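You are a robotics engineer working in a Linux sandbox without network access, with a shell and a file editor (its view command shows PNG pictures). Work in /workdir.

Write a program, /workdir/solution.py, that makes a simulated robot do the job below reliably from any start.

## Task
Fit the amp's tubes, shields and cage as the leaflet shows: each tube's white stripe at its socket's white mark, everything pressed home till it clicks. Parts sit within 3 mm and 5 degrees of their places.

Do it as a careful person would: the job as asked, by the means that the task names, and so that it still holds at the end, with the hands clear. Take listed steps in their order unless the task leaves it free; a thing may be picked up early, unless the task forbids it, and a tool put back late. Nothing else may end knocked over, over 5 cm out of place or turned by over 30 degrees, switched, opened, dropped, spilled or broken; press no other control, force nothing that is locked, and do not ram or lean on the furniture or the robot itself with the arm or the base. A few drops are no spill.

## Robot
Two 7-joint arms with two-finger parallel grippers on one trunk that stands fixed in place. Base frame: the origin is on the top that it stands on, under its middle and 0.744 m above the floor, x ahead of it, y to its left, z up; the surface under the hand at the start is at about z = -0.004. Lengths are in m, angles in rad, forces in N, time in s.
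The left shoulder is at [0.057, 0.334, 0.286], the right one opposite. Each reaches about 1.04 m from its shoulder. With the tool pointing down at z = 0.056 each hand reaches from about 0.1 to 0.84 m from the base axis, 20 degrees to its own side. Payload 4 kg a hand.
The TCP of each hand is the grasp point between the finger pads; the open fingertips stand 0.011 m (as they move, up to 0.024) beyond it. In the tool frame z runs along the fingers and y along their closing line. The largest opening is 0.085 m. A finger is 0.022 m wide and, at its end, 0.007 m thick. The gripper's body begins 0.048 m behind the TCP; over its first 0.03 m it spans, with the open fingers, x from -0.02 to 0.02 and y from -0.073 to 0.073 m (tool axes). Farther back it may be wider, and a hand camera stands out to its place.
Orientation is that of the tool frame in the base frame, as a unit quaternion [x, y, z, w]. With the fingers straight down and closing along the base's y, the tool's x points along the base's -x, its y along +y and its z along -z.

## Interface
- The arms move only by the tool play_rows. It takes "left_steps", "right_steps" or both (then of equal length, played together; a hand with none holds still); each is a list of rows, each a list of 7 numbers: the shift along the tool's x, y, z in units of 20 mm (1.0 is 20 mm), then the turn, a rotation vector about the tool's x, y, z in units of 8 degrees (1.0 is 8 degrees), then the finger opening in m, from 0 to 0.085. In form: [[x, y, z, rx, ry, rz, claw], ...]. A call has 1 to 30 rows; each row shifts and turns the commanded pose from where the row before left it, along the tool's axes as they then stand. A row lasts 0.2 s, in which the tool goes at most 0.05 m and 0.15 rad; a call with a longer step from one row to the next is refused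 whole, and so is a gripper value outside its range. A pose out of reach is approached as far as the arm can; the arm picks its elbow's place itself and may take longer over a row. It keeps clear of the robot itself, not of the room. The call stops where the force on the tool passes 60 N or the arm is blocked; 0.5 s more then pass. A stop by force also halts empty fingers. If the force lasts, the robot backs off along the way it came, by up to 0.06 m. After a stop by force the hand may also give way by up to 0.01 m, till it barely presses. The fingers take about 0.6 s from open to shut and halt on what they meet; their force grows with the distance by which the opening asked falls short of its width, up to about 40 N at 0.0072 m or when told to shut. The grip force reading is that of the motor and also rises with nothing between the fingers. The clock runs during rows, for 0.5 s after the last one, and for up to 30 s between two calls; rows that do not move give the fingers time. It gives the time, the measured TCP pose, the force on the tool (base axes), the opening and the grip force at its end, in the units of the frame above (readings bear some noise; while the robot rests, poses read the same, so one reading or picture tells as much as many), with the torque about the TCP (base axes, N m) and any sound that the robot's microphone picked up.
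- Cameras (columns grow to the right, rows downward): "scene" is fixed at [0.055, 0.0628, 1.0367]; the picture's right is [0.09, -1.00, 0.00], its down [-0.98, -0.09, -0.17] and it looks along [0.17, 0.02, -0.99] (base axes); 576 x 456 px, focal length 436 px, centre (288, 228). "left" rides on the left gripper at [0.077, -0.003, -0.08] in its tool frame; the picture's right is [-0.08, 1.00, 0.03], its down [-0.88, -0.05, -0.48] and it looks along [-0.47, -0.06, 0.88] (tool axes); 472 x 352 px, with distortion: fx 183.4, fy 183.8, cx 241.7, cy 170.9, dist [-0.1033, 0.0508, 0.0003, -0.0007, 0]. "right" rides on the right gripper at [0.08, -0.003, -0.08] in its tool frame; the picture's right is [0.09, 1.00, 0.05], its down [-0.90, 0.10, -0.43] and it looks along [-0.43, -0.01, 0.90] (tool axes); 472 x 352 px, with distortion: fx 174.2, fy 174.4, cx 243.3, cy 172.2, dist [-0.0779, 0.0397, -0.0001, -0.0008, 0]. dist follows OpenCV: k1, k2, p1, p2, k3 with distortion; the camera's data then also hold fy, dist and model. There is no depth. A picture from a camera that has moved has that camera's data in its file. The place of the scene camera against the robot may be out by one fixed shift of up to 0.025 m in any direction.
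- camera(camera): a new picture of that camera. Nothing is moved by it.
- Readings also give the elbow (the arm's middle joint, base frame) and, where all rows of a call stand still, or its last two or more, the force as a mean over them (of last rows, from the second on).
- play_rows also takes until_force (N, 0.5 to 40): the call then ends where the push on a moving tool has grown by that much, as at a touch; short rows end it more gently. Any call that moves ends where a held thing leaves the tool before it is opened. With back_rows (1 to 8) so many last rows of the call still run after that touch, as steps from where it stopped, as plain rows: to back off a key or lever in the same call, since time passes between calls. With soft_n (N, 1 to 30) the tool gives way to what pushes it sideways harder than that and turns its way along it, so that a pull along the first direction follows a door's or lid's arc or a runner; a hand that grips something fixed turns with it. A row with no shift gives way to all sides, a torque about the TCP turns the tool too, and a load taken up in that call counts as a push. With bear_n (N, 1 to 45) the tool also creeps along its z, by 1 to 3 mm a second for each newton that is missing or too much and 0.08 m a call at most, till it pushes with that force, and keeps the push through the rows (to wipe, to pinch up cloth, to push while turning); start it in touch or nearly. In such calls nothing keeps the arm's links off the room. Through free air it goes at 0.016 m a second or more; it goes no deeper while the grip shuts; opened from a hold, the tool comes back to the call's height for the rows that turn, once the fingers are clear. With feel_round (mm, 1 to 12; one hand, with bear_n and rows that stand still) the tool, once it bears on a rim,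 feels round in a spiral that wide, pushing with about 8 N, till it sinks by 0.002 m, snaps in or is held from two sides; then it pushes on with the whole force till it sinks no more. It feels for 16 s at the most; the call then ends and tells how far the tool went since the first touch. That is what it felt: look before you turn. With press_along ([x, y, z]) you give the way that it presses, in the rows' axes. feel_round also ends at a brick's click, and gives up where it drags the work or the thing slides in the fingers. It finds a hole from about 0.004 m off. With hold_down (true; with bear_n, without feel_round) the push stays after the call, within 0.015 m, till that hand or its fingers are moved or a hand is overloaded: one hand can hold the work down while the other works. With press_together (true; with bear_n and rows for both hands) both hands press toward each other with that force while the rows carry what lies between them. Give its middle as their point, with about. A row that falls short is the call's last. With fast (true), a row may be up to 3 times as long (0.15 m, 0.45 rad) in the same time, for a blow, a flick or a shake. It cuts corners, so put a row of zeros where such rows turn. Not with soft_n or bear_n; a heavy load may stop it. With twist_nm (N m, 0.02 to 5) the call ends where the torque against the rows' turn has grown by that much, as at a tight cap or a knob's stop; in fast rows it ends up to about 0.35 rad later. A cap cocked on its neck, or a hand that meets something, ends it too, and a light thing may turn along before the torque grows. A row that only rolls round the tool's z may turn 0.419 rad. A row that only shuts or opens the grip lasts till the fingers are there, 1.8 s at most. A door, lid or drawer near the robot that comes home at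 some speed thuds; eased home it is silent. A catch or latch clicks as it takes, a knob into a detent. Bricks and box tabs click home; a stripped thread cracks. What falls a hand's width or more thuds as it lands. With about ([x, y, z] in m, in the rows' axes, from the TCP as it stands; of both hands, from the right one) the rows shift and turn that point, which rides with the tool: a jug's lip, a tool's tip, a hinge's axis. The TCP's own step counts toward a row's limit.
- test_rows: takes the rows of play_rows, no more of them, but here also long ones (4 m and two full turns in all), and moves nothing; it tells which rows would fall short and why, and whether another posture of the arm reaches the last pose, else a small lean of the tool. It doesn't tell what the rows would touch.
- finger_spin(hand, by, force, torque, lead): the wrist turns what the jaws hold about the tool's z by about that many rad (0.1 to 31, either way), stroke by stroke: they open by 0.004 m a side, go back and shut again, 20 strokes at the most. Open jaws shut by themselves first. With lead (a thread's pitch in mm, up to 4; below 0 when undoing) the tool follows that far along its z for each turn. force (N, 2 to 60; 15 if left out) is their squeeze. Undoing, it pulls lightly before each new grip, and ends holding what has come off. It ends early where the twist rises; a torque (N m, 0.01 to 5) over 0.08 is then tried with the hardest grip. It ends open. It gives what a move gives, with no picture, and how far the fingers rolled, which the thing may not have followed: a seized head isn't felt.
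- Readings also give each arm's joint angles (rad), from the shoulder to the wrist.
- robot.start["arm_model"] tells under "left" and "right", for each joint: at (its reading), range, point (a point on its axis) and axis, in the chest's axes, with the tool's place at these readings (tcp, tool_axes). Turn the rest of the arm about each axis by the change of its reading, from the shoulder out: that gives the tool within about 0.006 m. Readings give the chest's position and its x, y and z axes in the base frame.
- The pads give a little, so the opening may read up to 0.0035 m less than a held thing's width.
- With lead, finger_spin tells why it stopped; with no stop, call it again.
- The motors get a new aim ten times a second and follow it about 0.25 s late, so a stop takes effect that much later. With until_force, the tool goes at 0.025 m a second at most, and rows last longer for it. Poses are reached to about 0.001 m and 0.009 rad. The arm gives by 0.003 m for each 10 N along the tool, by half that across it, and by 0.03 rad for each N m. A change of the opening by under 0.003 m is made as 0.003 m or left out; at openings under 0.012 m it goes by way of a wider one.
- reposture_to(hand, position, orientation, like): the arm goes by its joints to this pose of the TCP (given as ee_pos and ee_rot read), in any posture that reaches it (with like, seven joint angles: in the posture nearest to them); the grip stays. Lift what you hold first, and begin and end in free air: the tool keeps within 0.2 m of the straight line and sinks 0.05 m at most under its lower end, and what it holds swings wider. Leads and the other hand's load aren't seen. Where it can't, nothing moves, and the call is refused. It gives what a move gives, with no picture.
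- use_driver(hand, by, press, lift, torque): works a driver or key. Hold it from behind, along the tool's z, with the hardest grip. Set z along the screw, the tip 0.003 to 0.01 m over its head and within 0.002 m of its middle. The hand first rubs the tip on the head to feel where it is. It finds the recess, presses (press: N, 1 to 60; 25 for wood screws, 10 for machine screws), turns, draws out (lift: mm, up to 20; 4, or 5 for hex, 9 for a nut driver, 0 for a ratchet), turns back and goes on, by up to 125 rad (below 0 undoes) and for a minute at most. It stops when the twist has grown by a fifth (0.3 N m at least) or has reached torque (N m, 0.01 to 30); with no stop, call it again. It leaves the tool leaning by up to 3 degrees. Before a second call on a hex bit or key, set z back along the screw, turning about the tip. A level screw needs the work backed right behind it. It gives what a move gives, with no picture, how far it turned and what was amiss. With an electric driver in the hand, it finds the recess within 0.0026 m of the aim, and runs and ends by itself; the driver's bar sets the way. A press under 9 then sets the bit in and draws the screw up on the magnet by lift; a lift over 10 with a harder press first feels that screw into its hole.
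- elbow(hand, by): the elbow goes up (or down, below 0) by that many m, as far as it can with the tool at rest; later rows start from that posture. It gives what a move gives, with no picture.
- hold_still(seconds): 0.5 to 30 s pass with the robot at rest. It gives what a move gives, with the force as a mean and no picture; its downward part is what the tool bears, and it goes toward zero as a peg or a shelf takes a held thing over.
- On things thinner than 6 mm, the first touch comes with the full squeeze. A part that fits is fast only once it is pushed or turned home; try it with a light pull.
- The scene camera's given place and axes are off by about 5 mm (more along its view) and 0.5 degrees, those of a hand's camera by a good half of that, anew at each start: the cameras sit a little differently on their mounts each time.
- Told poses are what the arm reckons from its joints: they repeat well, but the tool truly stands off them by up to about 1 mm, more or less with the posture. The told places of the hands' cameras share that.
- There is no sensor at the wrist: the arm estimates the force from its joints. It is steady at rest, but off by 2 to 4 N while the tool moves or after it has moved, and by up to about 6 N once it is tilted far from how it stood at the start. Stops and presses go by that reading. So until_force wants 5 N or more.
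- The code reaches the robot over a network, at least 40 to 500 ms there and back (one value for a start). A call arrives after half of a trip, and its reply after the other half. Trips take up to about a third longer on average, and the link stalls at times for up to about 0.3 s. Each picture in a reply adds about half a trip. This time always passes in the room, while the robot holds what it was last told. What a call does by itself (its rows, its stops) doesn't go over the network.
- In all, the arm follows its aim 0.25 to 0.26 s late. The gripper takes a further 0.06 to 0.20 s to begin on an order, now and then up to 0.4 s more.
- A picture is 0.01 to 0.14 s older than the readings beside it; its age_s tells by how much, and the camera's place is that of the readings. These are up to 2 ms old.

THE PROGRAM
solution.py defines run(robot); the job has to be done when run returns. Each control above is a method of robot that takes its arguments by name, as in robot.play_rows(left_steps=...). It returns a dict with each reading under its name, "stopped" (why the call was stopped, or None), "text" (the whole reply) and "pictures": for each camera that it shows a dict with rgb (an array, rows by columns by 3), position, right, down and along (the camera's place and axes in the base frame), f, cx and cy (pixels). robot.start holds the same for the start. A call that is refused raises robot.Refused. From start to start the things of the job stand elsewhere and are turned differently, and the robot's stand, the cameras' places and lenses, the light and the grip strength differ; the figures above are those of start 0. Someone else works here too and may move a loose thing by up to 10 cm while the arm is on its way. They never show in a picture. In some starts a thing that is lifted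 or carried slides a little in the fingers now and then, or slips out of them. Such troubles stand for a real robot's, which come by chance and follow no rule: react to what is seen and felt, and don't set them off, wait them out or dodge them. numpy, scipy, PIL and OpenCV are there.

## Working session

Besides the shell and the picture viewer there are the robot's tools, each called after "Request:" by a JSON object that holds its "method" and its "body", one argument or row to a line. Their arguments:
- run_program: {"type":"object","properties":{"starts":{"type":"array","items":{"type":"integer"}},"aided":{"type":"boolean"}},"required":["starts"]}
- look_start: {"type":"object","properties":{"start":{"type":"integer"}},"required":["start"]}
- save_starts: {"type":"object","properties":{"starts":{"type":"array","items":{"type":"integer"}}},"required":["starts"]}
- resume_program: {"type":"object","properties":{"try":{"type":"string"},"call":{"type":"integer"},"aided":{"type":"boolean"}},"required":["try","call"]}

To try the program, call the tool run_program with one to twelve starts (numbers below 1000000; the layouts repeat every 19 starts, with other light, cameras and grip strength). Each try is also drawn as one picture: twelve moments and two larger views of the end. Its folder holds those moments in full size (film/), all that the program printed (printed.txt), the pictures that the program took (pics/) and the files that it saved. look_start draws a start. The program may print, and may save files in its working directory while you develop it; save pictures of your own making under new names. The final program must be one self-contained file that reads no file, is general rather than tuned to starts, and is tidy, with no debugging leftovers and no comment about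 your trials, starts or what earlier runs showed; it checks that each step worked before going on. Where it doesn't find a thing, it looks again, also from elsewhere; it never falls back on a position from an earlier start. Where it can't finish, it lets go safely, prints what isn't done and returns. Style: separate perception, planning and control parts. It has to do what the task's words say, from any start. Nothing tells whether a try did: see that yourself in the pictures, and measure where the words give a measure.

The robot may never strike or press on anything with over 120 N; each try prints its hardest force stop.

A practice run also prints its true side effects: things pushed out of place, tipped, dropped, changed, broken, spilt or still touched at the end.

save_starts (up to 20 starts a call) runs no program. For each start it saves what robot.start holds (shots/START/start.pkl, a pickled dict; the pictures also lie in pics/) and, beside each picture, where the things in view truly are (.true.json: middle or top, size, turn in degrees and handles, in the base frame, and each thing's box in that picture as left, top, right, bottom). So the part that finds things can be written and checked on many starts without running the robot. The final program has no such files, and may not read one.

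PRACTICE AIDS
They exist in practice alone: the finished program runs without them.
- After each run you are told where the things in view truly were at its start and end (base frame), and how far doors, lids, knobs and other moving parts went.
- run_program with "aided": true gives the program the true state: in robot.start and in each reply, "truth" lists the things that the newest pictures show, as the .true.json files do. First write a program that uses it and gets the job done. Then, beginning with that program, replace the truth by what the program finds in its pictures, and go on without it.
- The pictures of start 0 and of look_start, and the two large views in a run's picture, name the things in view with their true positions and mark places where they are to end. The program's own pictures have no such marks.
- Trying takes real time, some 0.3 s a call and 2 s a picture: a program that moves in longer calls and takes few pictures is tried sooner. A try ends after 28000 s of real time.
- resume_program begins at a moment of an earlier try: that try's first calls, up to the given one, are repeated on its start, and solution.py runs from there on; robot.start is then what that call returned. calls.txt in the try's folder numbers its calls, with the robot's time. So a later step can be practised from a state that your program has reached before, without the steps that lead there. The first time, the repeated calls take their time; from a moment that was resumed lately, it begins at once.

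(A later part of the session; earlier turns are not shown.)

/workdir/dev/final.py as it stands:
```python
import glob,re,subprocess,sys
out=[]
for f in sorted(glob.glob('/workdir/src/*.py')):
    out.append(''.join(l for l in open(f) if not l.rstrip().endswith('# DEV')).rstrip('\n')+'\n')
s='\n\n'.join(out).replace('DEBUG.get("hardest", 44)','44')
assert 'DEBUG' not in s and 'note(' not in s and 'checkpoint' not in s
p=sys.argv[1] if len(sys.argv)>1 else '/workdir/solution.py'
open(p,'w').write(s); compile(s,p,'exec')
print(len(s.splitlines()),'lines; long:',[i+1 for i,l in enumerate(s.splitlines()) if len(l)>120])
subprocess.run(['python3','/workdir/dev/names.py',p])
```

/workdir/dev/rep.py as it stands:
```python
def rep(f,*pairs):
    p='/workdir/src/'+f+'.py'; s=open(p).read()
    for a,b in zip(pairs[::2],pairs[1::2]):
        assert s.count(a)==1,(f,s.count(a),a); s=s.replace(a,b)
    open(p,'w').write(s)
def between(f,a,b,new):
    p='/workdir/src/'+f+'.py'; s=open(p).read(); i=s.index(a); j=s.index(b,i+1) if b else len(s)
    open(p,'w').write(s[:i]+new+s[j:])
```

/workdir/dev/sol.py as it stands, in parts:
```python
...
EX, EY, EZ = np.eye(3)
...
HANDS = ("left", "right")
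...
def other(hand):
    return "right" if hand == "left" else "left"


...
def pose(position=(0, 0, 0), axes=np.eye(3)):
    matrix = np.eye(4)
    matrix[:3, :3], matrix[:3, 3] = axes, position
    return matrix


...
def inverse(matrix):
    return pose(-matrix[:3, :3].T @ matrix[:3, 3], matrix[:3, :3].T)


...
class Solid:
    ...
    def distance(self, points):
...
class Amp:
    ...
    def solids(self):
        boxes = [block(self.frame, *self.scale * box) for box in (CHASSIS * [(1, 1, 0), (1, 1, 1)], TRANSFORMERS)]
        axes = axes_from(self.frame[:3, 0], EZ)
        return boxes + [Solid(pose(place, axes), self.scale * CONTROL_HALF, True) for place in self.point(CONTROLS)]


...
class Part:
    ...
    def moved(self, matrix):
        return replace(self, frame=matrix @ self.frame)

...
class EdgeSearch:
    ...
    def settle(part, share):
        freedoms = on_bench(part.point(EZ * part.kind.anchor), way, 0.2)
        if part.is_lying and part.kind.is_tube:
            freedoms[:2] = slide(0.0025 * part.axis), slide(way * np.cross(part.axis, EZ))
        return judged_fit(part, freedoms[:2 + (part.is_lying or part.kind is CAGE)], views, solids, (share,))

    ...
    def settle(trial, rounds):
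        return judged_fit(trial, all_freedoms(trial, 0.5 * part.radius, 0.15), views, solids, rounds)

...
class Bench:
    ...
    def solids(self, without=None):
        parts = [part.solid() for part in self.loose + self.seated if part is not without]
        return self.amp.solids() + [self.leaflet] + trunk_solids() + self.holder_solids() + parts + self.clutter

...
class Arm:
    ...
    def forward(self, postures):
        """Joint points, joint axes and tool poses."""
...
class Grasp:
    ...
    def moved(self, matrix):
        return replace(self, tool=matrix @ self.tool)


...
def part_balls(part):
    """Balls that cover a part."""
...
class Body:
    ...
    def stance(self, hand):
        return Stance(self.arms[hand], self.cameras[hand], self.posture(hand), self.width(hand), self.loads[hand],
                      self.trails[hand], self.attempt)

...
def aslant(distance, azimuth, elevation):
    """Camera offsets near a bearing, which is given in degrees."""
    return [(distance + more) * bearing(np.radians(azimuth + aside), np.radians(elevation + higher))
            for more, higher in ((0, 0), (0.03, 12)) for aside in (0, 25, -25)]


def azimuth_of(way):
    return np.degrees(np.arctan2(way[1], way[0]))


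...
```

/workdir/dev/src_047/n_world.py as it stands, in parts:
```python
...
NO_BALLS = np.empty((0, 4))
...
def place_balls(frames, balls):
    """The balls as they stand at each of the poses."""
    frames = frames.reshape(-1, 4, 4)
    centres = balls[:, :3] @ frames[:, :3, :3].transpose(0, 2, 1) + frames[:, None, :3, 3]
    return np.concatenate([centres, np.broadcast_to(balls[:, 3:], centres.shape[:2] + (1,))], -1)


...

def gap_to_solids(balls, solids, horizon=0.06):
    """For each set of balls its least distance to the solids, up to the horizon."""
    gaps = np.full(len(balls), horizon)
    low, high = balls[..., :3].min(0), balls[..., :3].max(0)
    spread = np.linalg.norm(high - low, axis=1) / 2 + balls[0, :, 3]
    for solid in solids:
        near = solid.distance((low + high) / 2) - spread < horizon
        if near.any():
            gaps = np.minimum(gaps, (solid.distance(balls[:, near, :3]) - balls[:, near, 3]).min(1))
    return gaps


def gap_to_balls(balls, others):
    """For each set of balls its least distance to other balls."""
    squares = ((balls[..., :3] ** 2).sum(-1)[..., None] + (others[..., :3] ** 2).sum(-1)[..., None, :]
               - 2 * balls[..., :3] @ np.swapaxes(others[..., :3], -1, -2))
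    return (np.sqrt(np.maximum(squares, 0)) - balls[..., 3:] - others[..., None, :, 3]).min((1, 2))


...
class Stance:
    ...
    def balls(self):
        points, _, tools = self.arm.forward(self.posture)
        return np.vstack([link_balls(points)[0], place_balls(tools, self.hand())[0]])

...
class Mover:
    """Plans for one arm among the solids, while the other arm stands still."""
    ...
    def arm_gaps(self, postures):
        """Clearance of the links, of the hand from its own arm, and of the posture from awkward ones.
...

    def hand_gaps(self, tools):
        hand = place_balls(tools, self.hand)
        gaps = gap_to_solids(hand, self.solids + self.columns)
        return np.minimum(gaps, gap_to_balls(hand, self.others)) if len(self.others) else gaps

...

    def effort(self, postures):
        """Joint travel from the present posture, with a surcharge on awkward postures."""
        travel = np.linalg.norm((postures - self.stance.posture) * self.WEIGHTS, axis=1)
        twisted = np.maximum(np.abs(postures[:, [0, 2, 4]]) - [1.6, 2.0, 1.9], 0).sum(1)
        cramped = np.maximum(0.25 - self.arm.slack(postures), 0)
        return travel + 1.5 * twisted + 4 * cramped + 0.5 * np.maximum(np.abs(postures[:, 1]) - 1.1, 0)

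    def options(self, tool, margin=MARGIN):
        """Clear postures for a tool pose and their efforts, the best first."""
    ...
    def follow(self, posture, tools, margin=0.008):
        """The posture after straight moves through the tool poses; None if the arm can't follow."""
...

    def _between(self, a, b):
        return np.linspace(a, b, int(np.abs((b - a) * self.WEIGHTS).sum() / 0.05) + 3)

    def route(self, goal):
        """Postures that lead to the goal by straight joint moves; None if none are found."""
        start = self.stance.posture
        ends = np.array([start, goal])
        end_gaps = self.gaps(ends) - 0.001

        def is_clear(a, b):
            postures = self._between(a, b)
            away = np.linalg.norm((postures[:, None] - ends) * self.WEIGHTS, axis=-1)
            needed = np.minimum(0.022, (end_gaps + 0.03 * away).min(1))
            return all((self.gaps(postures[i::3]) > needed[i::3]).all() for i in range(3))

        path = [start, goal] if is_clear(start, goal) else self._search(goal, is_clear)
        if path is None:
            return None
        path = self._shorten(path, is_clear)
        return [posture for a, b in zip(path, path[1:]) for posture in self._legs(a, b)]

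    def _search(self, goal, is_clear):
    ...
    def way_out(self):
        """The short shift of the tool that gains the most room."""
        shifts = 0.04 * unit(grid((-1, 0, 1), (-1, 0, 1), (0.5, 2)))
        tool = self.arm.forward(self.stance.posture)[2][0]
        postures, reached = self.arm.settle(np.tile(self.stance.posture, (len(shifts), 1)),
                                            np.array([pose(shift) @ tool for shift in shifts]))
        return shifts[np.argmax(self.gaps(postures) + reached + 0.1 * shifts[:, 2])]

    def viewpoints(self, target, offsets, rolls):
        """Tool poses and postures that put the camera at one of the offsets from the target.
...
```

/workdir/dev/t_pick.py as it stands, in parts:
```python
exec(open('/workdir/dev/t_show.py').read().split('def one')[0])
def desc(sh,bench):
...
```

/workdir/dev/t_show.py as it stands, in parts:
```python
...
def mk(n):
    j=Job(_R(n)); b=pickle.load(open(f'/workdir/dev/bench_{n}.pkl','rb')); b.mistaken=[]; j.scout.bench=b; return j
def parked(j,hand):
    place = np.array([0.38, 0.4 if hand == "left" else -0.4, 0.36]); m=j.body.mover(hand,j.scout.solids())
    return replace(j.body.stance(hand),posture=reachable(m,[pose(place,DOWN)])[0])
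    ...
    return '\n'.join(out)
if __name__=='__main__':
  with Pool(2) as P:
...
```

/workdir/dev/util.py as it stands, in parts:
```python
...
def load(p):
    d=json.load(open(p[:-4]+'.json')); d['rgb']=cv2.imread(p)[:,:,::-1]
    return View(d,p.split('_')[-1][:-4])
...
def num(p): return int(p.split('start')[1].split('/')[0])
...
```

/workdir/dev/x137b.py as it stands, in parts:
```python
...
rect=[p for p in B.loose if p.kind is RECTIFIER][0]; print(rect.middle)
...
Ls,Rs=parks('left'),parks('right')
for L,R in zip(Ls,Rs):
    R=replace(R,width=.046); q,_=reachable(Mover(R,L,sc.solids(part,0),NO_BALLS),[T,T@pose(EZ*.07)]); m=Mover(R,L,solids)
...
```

```bash
cd /workdir; cp -r src dev/src_051; grep -n "\.gaps(\|_between" src/*; cat > /tmp/e.py <<'E'
exec(open('/workdir/dev/rep.py').read())
between('n_world','def gap_to_solids','def gap_to_balls','''def gaps_to_each(balls, solids, horizon=0.06):
    """For each set of balls its distance to each of the solids, up to the horizon."""
    gaps = np.full((len(balls), len(solids)), horizon)
    low, high = balls[..., :3].min(0), balls[..., :3].max(0)
    spread = np.linalg.norm(high - low, axis=1) / 2 + balls[0, :, 3]
    for i, solid in enumerate(solids):
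        near = solid.distance((low + high) / 2) - spread < horizon
        if near.any():
            gaps[:, i] = (solid.distance(balls[:, near, :3]) - balls[:, near, 3]).min(1, initial=horizon)
    return gaps


def gap_to_solids(balls, solids, horizon=0.06):
    return gaps_to_each(balls, solids, horizon).min(1, initial=horizon)


''')
between('n_world','    def hand_gaps','    def effort','''    def gaps_round_hand(self, tools):
        """For each tool pose the hand's clearance from each solid and from the other arm."""
        hand = place_balls(tools, self.hand)
        gaps = gaps_to_each(hand, self.solids + self.columns)
        return np.column_stack([gaps, gap_to_balls(hand, self.others)]) if len(self.others) else gaps

    def hand_gaps(self, tools):
        return self.gaps_round_hand(tools).min(1)

    def gaps(self, postures):
        return np.column_stack([self.arm_gaps(postures), self.gaps_round_hand(self.arm.forward(postures)[2])])

''')
between('n_world','    def _between','        path = [start, goal] if','''    def route(self, goal):
        """Postures that lead to the goal by straight joint moves; None if none are found.

        Near a cramped end less clearance will do, but the hand comes very close only to what it is close to there.
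        """
        start = self.stance.posture
        ends = np.array([start, goal])
        end_gaps = self.gaps(ends)
        end_gaps = np.maximum(np.minimum(end_gaps, 0.012), end_gaps.min(1, keepdims=True)) - 0.001

        def is_clear(a, b):
            postures = np.linspace(a, b, 3 * int(np.abs((b - a) * self.WEIGHTS).sum() / 0.05) + 7)
            away = np.linalg.norm((postures[:, None] - ends) * self.WEIGHTS, axis=-1, keepdims=True)
            needed = np.minimum(0.022, (end_gaps + 0.03 * away).min(1))
            checked = np.flatnonzero((np.arange(len(postures)) % 3 == 0) | (needed.min(1) < 0.018))
            return all((self.gaps(postures[checked[i::3]]) > needed[checked[i::3]]).all() for i in range(3))

''')
rep('n_world','np.argmax(self.gaps(postures) + reached','np.argmax(self.gaps(postures).min(1) + reached')
E
python3 /tmp/e.py
cat > dev/t_route.py <<'E'
exec(open('/workdir/dev/t_show.py').read().split('def one')[0])
OLD=dict(globals()); exec(open('/workdir/dev/src_051/n_world.py').read(),OLD); OldMover=OLD['Mover']
def judge(S,partner,solids,goal,real):
    out=[]
    for M in (OldMover,Mover):
        m=M(S,partner,solids); t=time.time(); r=m.route(goal); t=time.time()-t
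        if r is None: out+=[np.nan,np.nan,t]; continue
        Q=np.vstack([np.linspace(a,b,int(np.abs(b-a).sum()/.012)+3) for a,b in zip([S.posture]+r,r)]); g=gap_to_solids(place_balls(m.arm.forward(Q)[2],m.hand),real)
        out+=[1000*g.min(),len(r),t]
    e=gap_to_solids(place_balls(m.arm.forward(np.array([S.posture,goal]))[2],m.hand),real).min()
    return out+[1000*e,1000*m.gaps(np.array([S.posture,goal])).min()]
def one(f):
    k=pickle.load(open(f,'rb')); B,g,part=k['bench'],k['grasp'],k['part']
    if g is None: return []
    j=mk(num(f)%19); j.scout.bench=B; P={h:parked(j,h) for h in HANDS}; h=g.hand; out=[]
    if any(p.posture is None for p in P.values()): return []
    q=P[h].arm.settle(g.posture,g.approach)[0][0]
    out.append((f,'in',judge(replace(P[h],width=g.opening),P[other(h)],j.scout.solids(),q,B.solids())))
    m=Mover(P[h],P[other(h)],j.scout.solids()); vp=m.viewpoints(part.middle,aslant(.17,azimuth_of(part.axis)+285,52),range(0,360,30))
    if vp: out.append((f,'view',judge(replace(P[h],width=g.opening,posture=vp[0][1]),P[other(h)],j.scout.solids(),q,B.solids())))
    B.loose.remove(part); held=part.moved(inverse(g.tool)); q=Mover(P[h],P[other(h)],[]).follow(q,[g.tool,pose(EZ*.07)@g.tool],-1)
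    if q is not None:
        G=replace(P[h],posture=q,width=g.width,load=part_balls(held))
        out.append((f,'out',judge(G,P[other(h)],j.scout.solids(),P[h].posture,B.solids())))
    return out
if __name__=='__main__':
    F=sorted(glob.glob('/workdir/runs/0[234]*/n/*_grasp.pkl')); F=F[::max(1,len(F)//int(sys.argv[1]))]
    with Pool(2) as PP: R=sum(PP.map(one,F,4),[])
    pickle.dump(R,open('/tmp/route.pkl','wb'))
    A=np.array([r[2] for r in R]); print(len(R),'noroute',np.isnan(A[:,[0,3]]).sum(0)); print(np.nanpercentile(A,[0,1,5,50,95,100],axis=0))
    for f,tag,r in R:
        if not(r[0]>4 and r[3]>4): print(f[14:-10],tag,np.array(r))
E
python3 - <<'E'
exec(open('/workdir/dev/x137b.py').read().split('for L,R in')[0]); exec('OLD=dict'+open('/workdir/dev/t_route.py').read().split('OLD=dict')[1].split('def one')[0])
for L,R in zip(Ls,Rs):
    R=replace(R,width=.046); q=Mover(R,L,sc.solids(part,0),NO_BALLS).options(T,.01)[0][0]
    print(np.array(judge(R,L,solids,q,[rect.solid()])))
E
time timeout 540 python3 dev/t_route.py 250
```

```text
src/n_world.py:198:    def _between(self, a, b):
src/n_world.py:205:        end_gaps = self.gaps(ends) - 0.001
src/n_world.py:208:            postures = self._between(a, b)
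src/n_world.py:211:            return all((self.gaps(postures[i::3]) > needed[i::3]).all() for i in range(3))
src/n_world.py:269:        return shifts[np.argmax(self.gaps(postures) + reached + 0.1 * shifts[:, 2])]
holder [ 0.32  0.21 -0.  ] -174.8155954243769 0.477897609715768
[0.29 0.21 0.06]
[49.34  3.    0.13 49.34  3.    0.17 57.58 -3.06]
[48.23  3.    0.14 48.23  3.    0.16 57.58  4.86]
[46.95  3.    0.13 46.95  3.    0.15 57.58  6.07]
[ -3.49   2.     0.04  31.78   3.     0.36  57.58 -32.29]
[-4.7   2.    0.04 50.9   3.    0.17 57.58 -8.72]
[49.61  3.    0.13 49.61  3.    0.16 57.58  1.24]
[ -3.29   2.     0.03  36.86   2.     0.14  57.58 -32.23]
[-4.26  2.    0.04 50.94  3.    0.17 57.58 -8.72]
[49.62  3.    0.13 49.62  3.    0.15 57.58  1.24]
[ -3.09   2.     0.03  41.6    2.     0.14  57.58 -32.22]
[-4.25  2.    0.04 50.99  3.    0.16 57.58 -8.7 ]
[49.65  3.    0.11 49.65  3.    0.15 57.58  1.25]
820 noroute [7 7]
[[-36.03   1.     0.01 -36.03   1.     0.01 -36.03 -36.03]
 [ -4.71   1.     0.01  -4.71   1.     0.01  -4.58 -13.96]
 [ 12.36   1.     0.01  12.36   1.     0.02  12.49   9.  ]
 [ 32.91   2.     0.03  32.91   2.     0.03  38.05  26.66]
 [ 56.36   4.     0.34  56.36   4.     0.37  60.    39.56]
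 [ 60.     6.     5.78  60.     6.     6.07  60.    49.34]]
021_start40/n/144 in [2.53 2.   0.04 2.89 2.   0.06 2.89 2.89]
021_start40/n/144 view [2.89 2.   0.04 2.89 2.   0.05 2.89 2.89]
021_start48/n/085 in [  nan   nan  4.82   nan   nan  5.18 47.93 32.75]
021_start53/n/083 in [  nan   nan  4.24   nan   nan  4.29 46.06 37.2 ]
021_start53/n/083 view [  nan   nan  3.01   nan   nan  3.22 32.15 32.15]
025_start60/n/100 out [-3.02  2.    0.05 -3.02  2.    0.07 -3.02 -3.02]
025_start60/n/118 out [ -4.94   1.     0.03  -4.94   1.     0.06  -4.94 -19.59]
025_start62/n/210 in [1.56 1.   0.02 1.56 1.   0.03 1.56 1.56]
025_start62/n/210 view [1.56 4.   0.07 1.56 4.   0.08 1.56 1.56]
025_start65/n/073 view [  nan   nan  4.33   nan   nan  4.4  42.37 11.53]
025_start65/n/073 out [  nan   nan  5.5    nan   nan  6.07 49.92 -7.16]
030_start42/n/156 view [  nan   nan  5.68   nan   nan  5.97 50.64 16.96]
030_start44/n/153 out [-14.5    2.     0.07 -14.5    2.     0.1  -14.5  -14.5 ]
030_start44/n/171 view [  nan   nan  5.78   nan   nan  5.79 42.08 24.56]
030_start44/n/210 out [-19.23   3.     0.5  -19.43   3.     3.   -19.23 -19.23]
037_start5/n/027 out [-24.01   3.     0.12 -24.01   3.     0.26 -24.01 -24.01]
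037_start54/n/034 out [-25.28   3.     0.19 -25.17   2.     0.36 -25.17 -25.17]
037_start54/n/053 out [-11.65   3.     0.31 -11.65   3.     0.49 -11.65 -11.65]
037_start62/n/019 view [-8.    3.    0.16 -8.    3.    0.2  -8.   -8.  ]
037_start62/n/036 out [-32.     2.     0.07 -32.     3.     0.2  -32.   -32.  ]
037_start79/n/044 out [-36.03   1.     0.05 -36.03   2.     0.36 -36.03 -36.03]
real	2m14.904s
user	4m21.537s
sys	0m3.265s
```

```bash
cd /workdir && diff -r src dev/src_051 | head -150
```

```text
diff -r src/n_world.py dev/src_051/n_world.py
79,81c79,81
< def gaps_to_each(balls, solids, horizon=0.06):
<     """For each set of balls its distance to each of the solids, up to the horizon."""
<     gaps = np.full((len(balls), len(solids)), horizon)
---
> def gap_to_solids(balls, solids, horizon=0.06):
>     """For each set of balls its least distance to the solids, up to the horizon."""
>     gaps = np.full(len(balls), horizon)
84c84
<     for i, solid in enumerate(solids):
---
>     for solid in solids:
87c87
<             gaps[:, i] = (solid.distance(balls[:, near, :3]) - balls[:, near, 3]).min(1, initial=horizon)
---
>             gaps = np.minimum(gaps, (solid.distance(balls[:, near, :3]) - balls[:, near, 3]).min(1))
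91,94d90
< def gap_to_solids(balls, solids, horizon=0.06):
<     return gaps_to_each(balls, solids, horizon).min(1, initial=horizon)
< 
< 
166,171d161
<     def gaps_round_hand(self, tools):
<         """For each tool pose the hand's clearance from each solid and from the other arm."""
<         hand = place_balls(tools, self.hand)
<         gaps = gaps_to_each(hand, self.solids + self.columns)
<         return np.column_stack([gaps, gap_to_balls(hand, self.others)]) if len(self.others) else gaps
< 
173c163,165
<         return self.gaps_round_hand(tools).min(1)
---
>         hand = place_balls(tools, self.hand)
>         gaps = gap_to_solids(hand, self.solids + self.columns)
>         return np.minimum(gaps, gap_to_balls(hand, self.others)) if len(self.others) else gaps
176c168
<         return np.column_stack([self.arm_gaps(postures), self.gaps_round_hand(self.arm.forward(postures)[2])])
---
>         return np.minimum(self.arm_gaps(postures), self.hand_gaps(self.arm.forward(postures)[2]))
206,207c198,199
<     def route(self, goal):
<         """Postures that lead to the goal by straight joint moves; None if none are found.
---
>     def _between(self, a, b):
>         return np.linspace(a, b, int(np.abs((b - a) * self.WEIGHTS).sum() / 0.05) + 3)
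209,210c201,202
<         Near a cramped end less clearance will do, but the hand comes very close only to what it is close to there.
<         """
---
>     def route(self, goal):
>         """Postures that lead to the goal by straight joint moves; None if none are found."""
213,214c205
<         end_gaps = self.gaps(ends)
<         end_gaps = np.maximum(np.minimum(end_gaps, 0.012), end_gaps.min(1, keepdims=True)) - 0.001
---
>         end_gaps = self.gaps(ends) - 0.001
217,218c208,209
<             postures = np.linspace(a, b, 3 * int(np.abs((b - a) * self.WEIGHTS).sum() / 0.05) + 7)
<             away = np.linalg.norm((postures[:, None] - ends) * self.WEIGHTS, axis=-1, keepdims=True)
---
>             postures = self._between(a, b)
>             away = np.linalg.norm((postures[:, None] - ends) * self.WEIGHTS, axis=-1)
220,221c211
<             checked = np.flatnonzero((np.arange(len(postures)) % 3 == 0) | (needed.min(1) < 0.018))
<             return all((self.gaps(postures[checked[i::3]]) > needed[checked[i::3]]).all() for i in range(3))
---
>             return all((self.gaps(postures[i::3]) > needed[i::3]).all() for i in range(3))
279c269
<         return shifts[np.argmax(self.gaps(postures).min(1) + reached + 0.1 * shifts[:, 2])]
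---
>         return shifts[np.argmax(self.gaps(postures) + reached + 0.1 * shifts[:, 2])]
```

```bash
cd /workdir && python3 dev/final.py && cp solution.py dev/final_052.py && python3 -c "import solution" && wc -l solution.py && (timeout 200 python3 dev/t_pick.py 0 3 7 | tail -8)
```

```text
undefined {}
unused {}
long []
3159 lines; long: []
3159 solution.py
0  pre 2.9l [H:l 0.4 -18,3,0 1s] pre 0.2l cag NONE [push:r 0.2 -6,19,-8 2s] cag 1.2l
3 
7 
```

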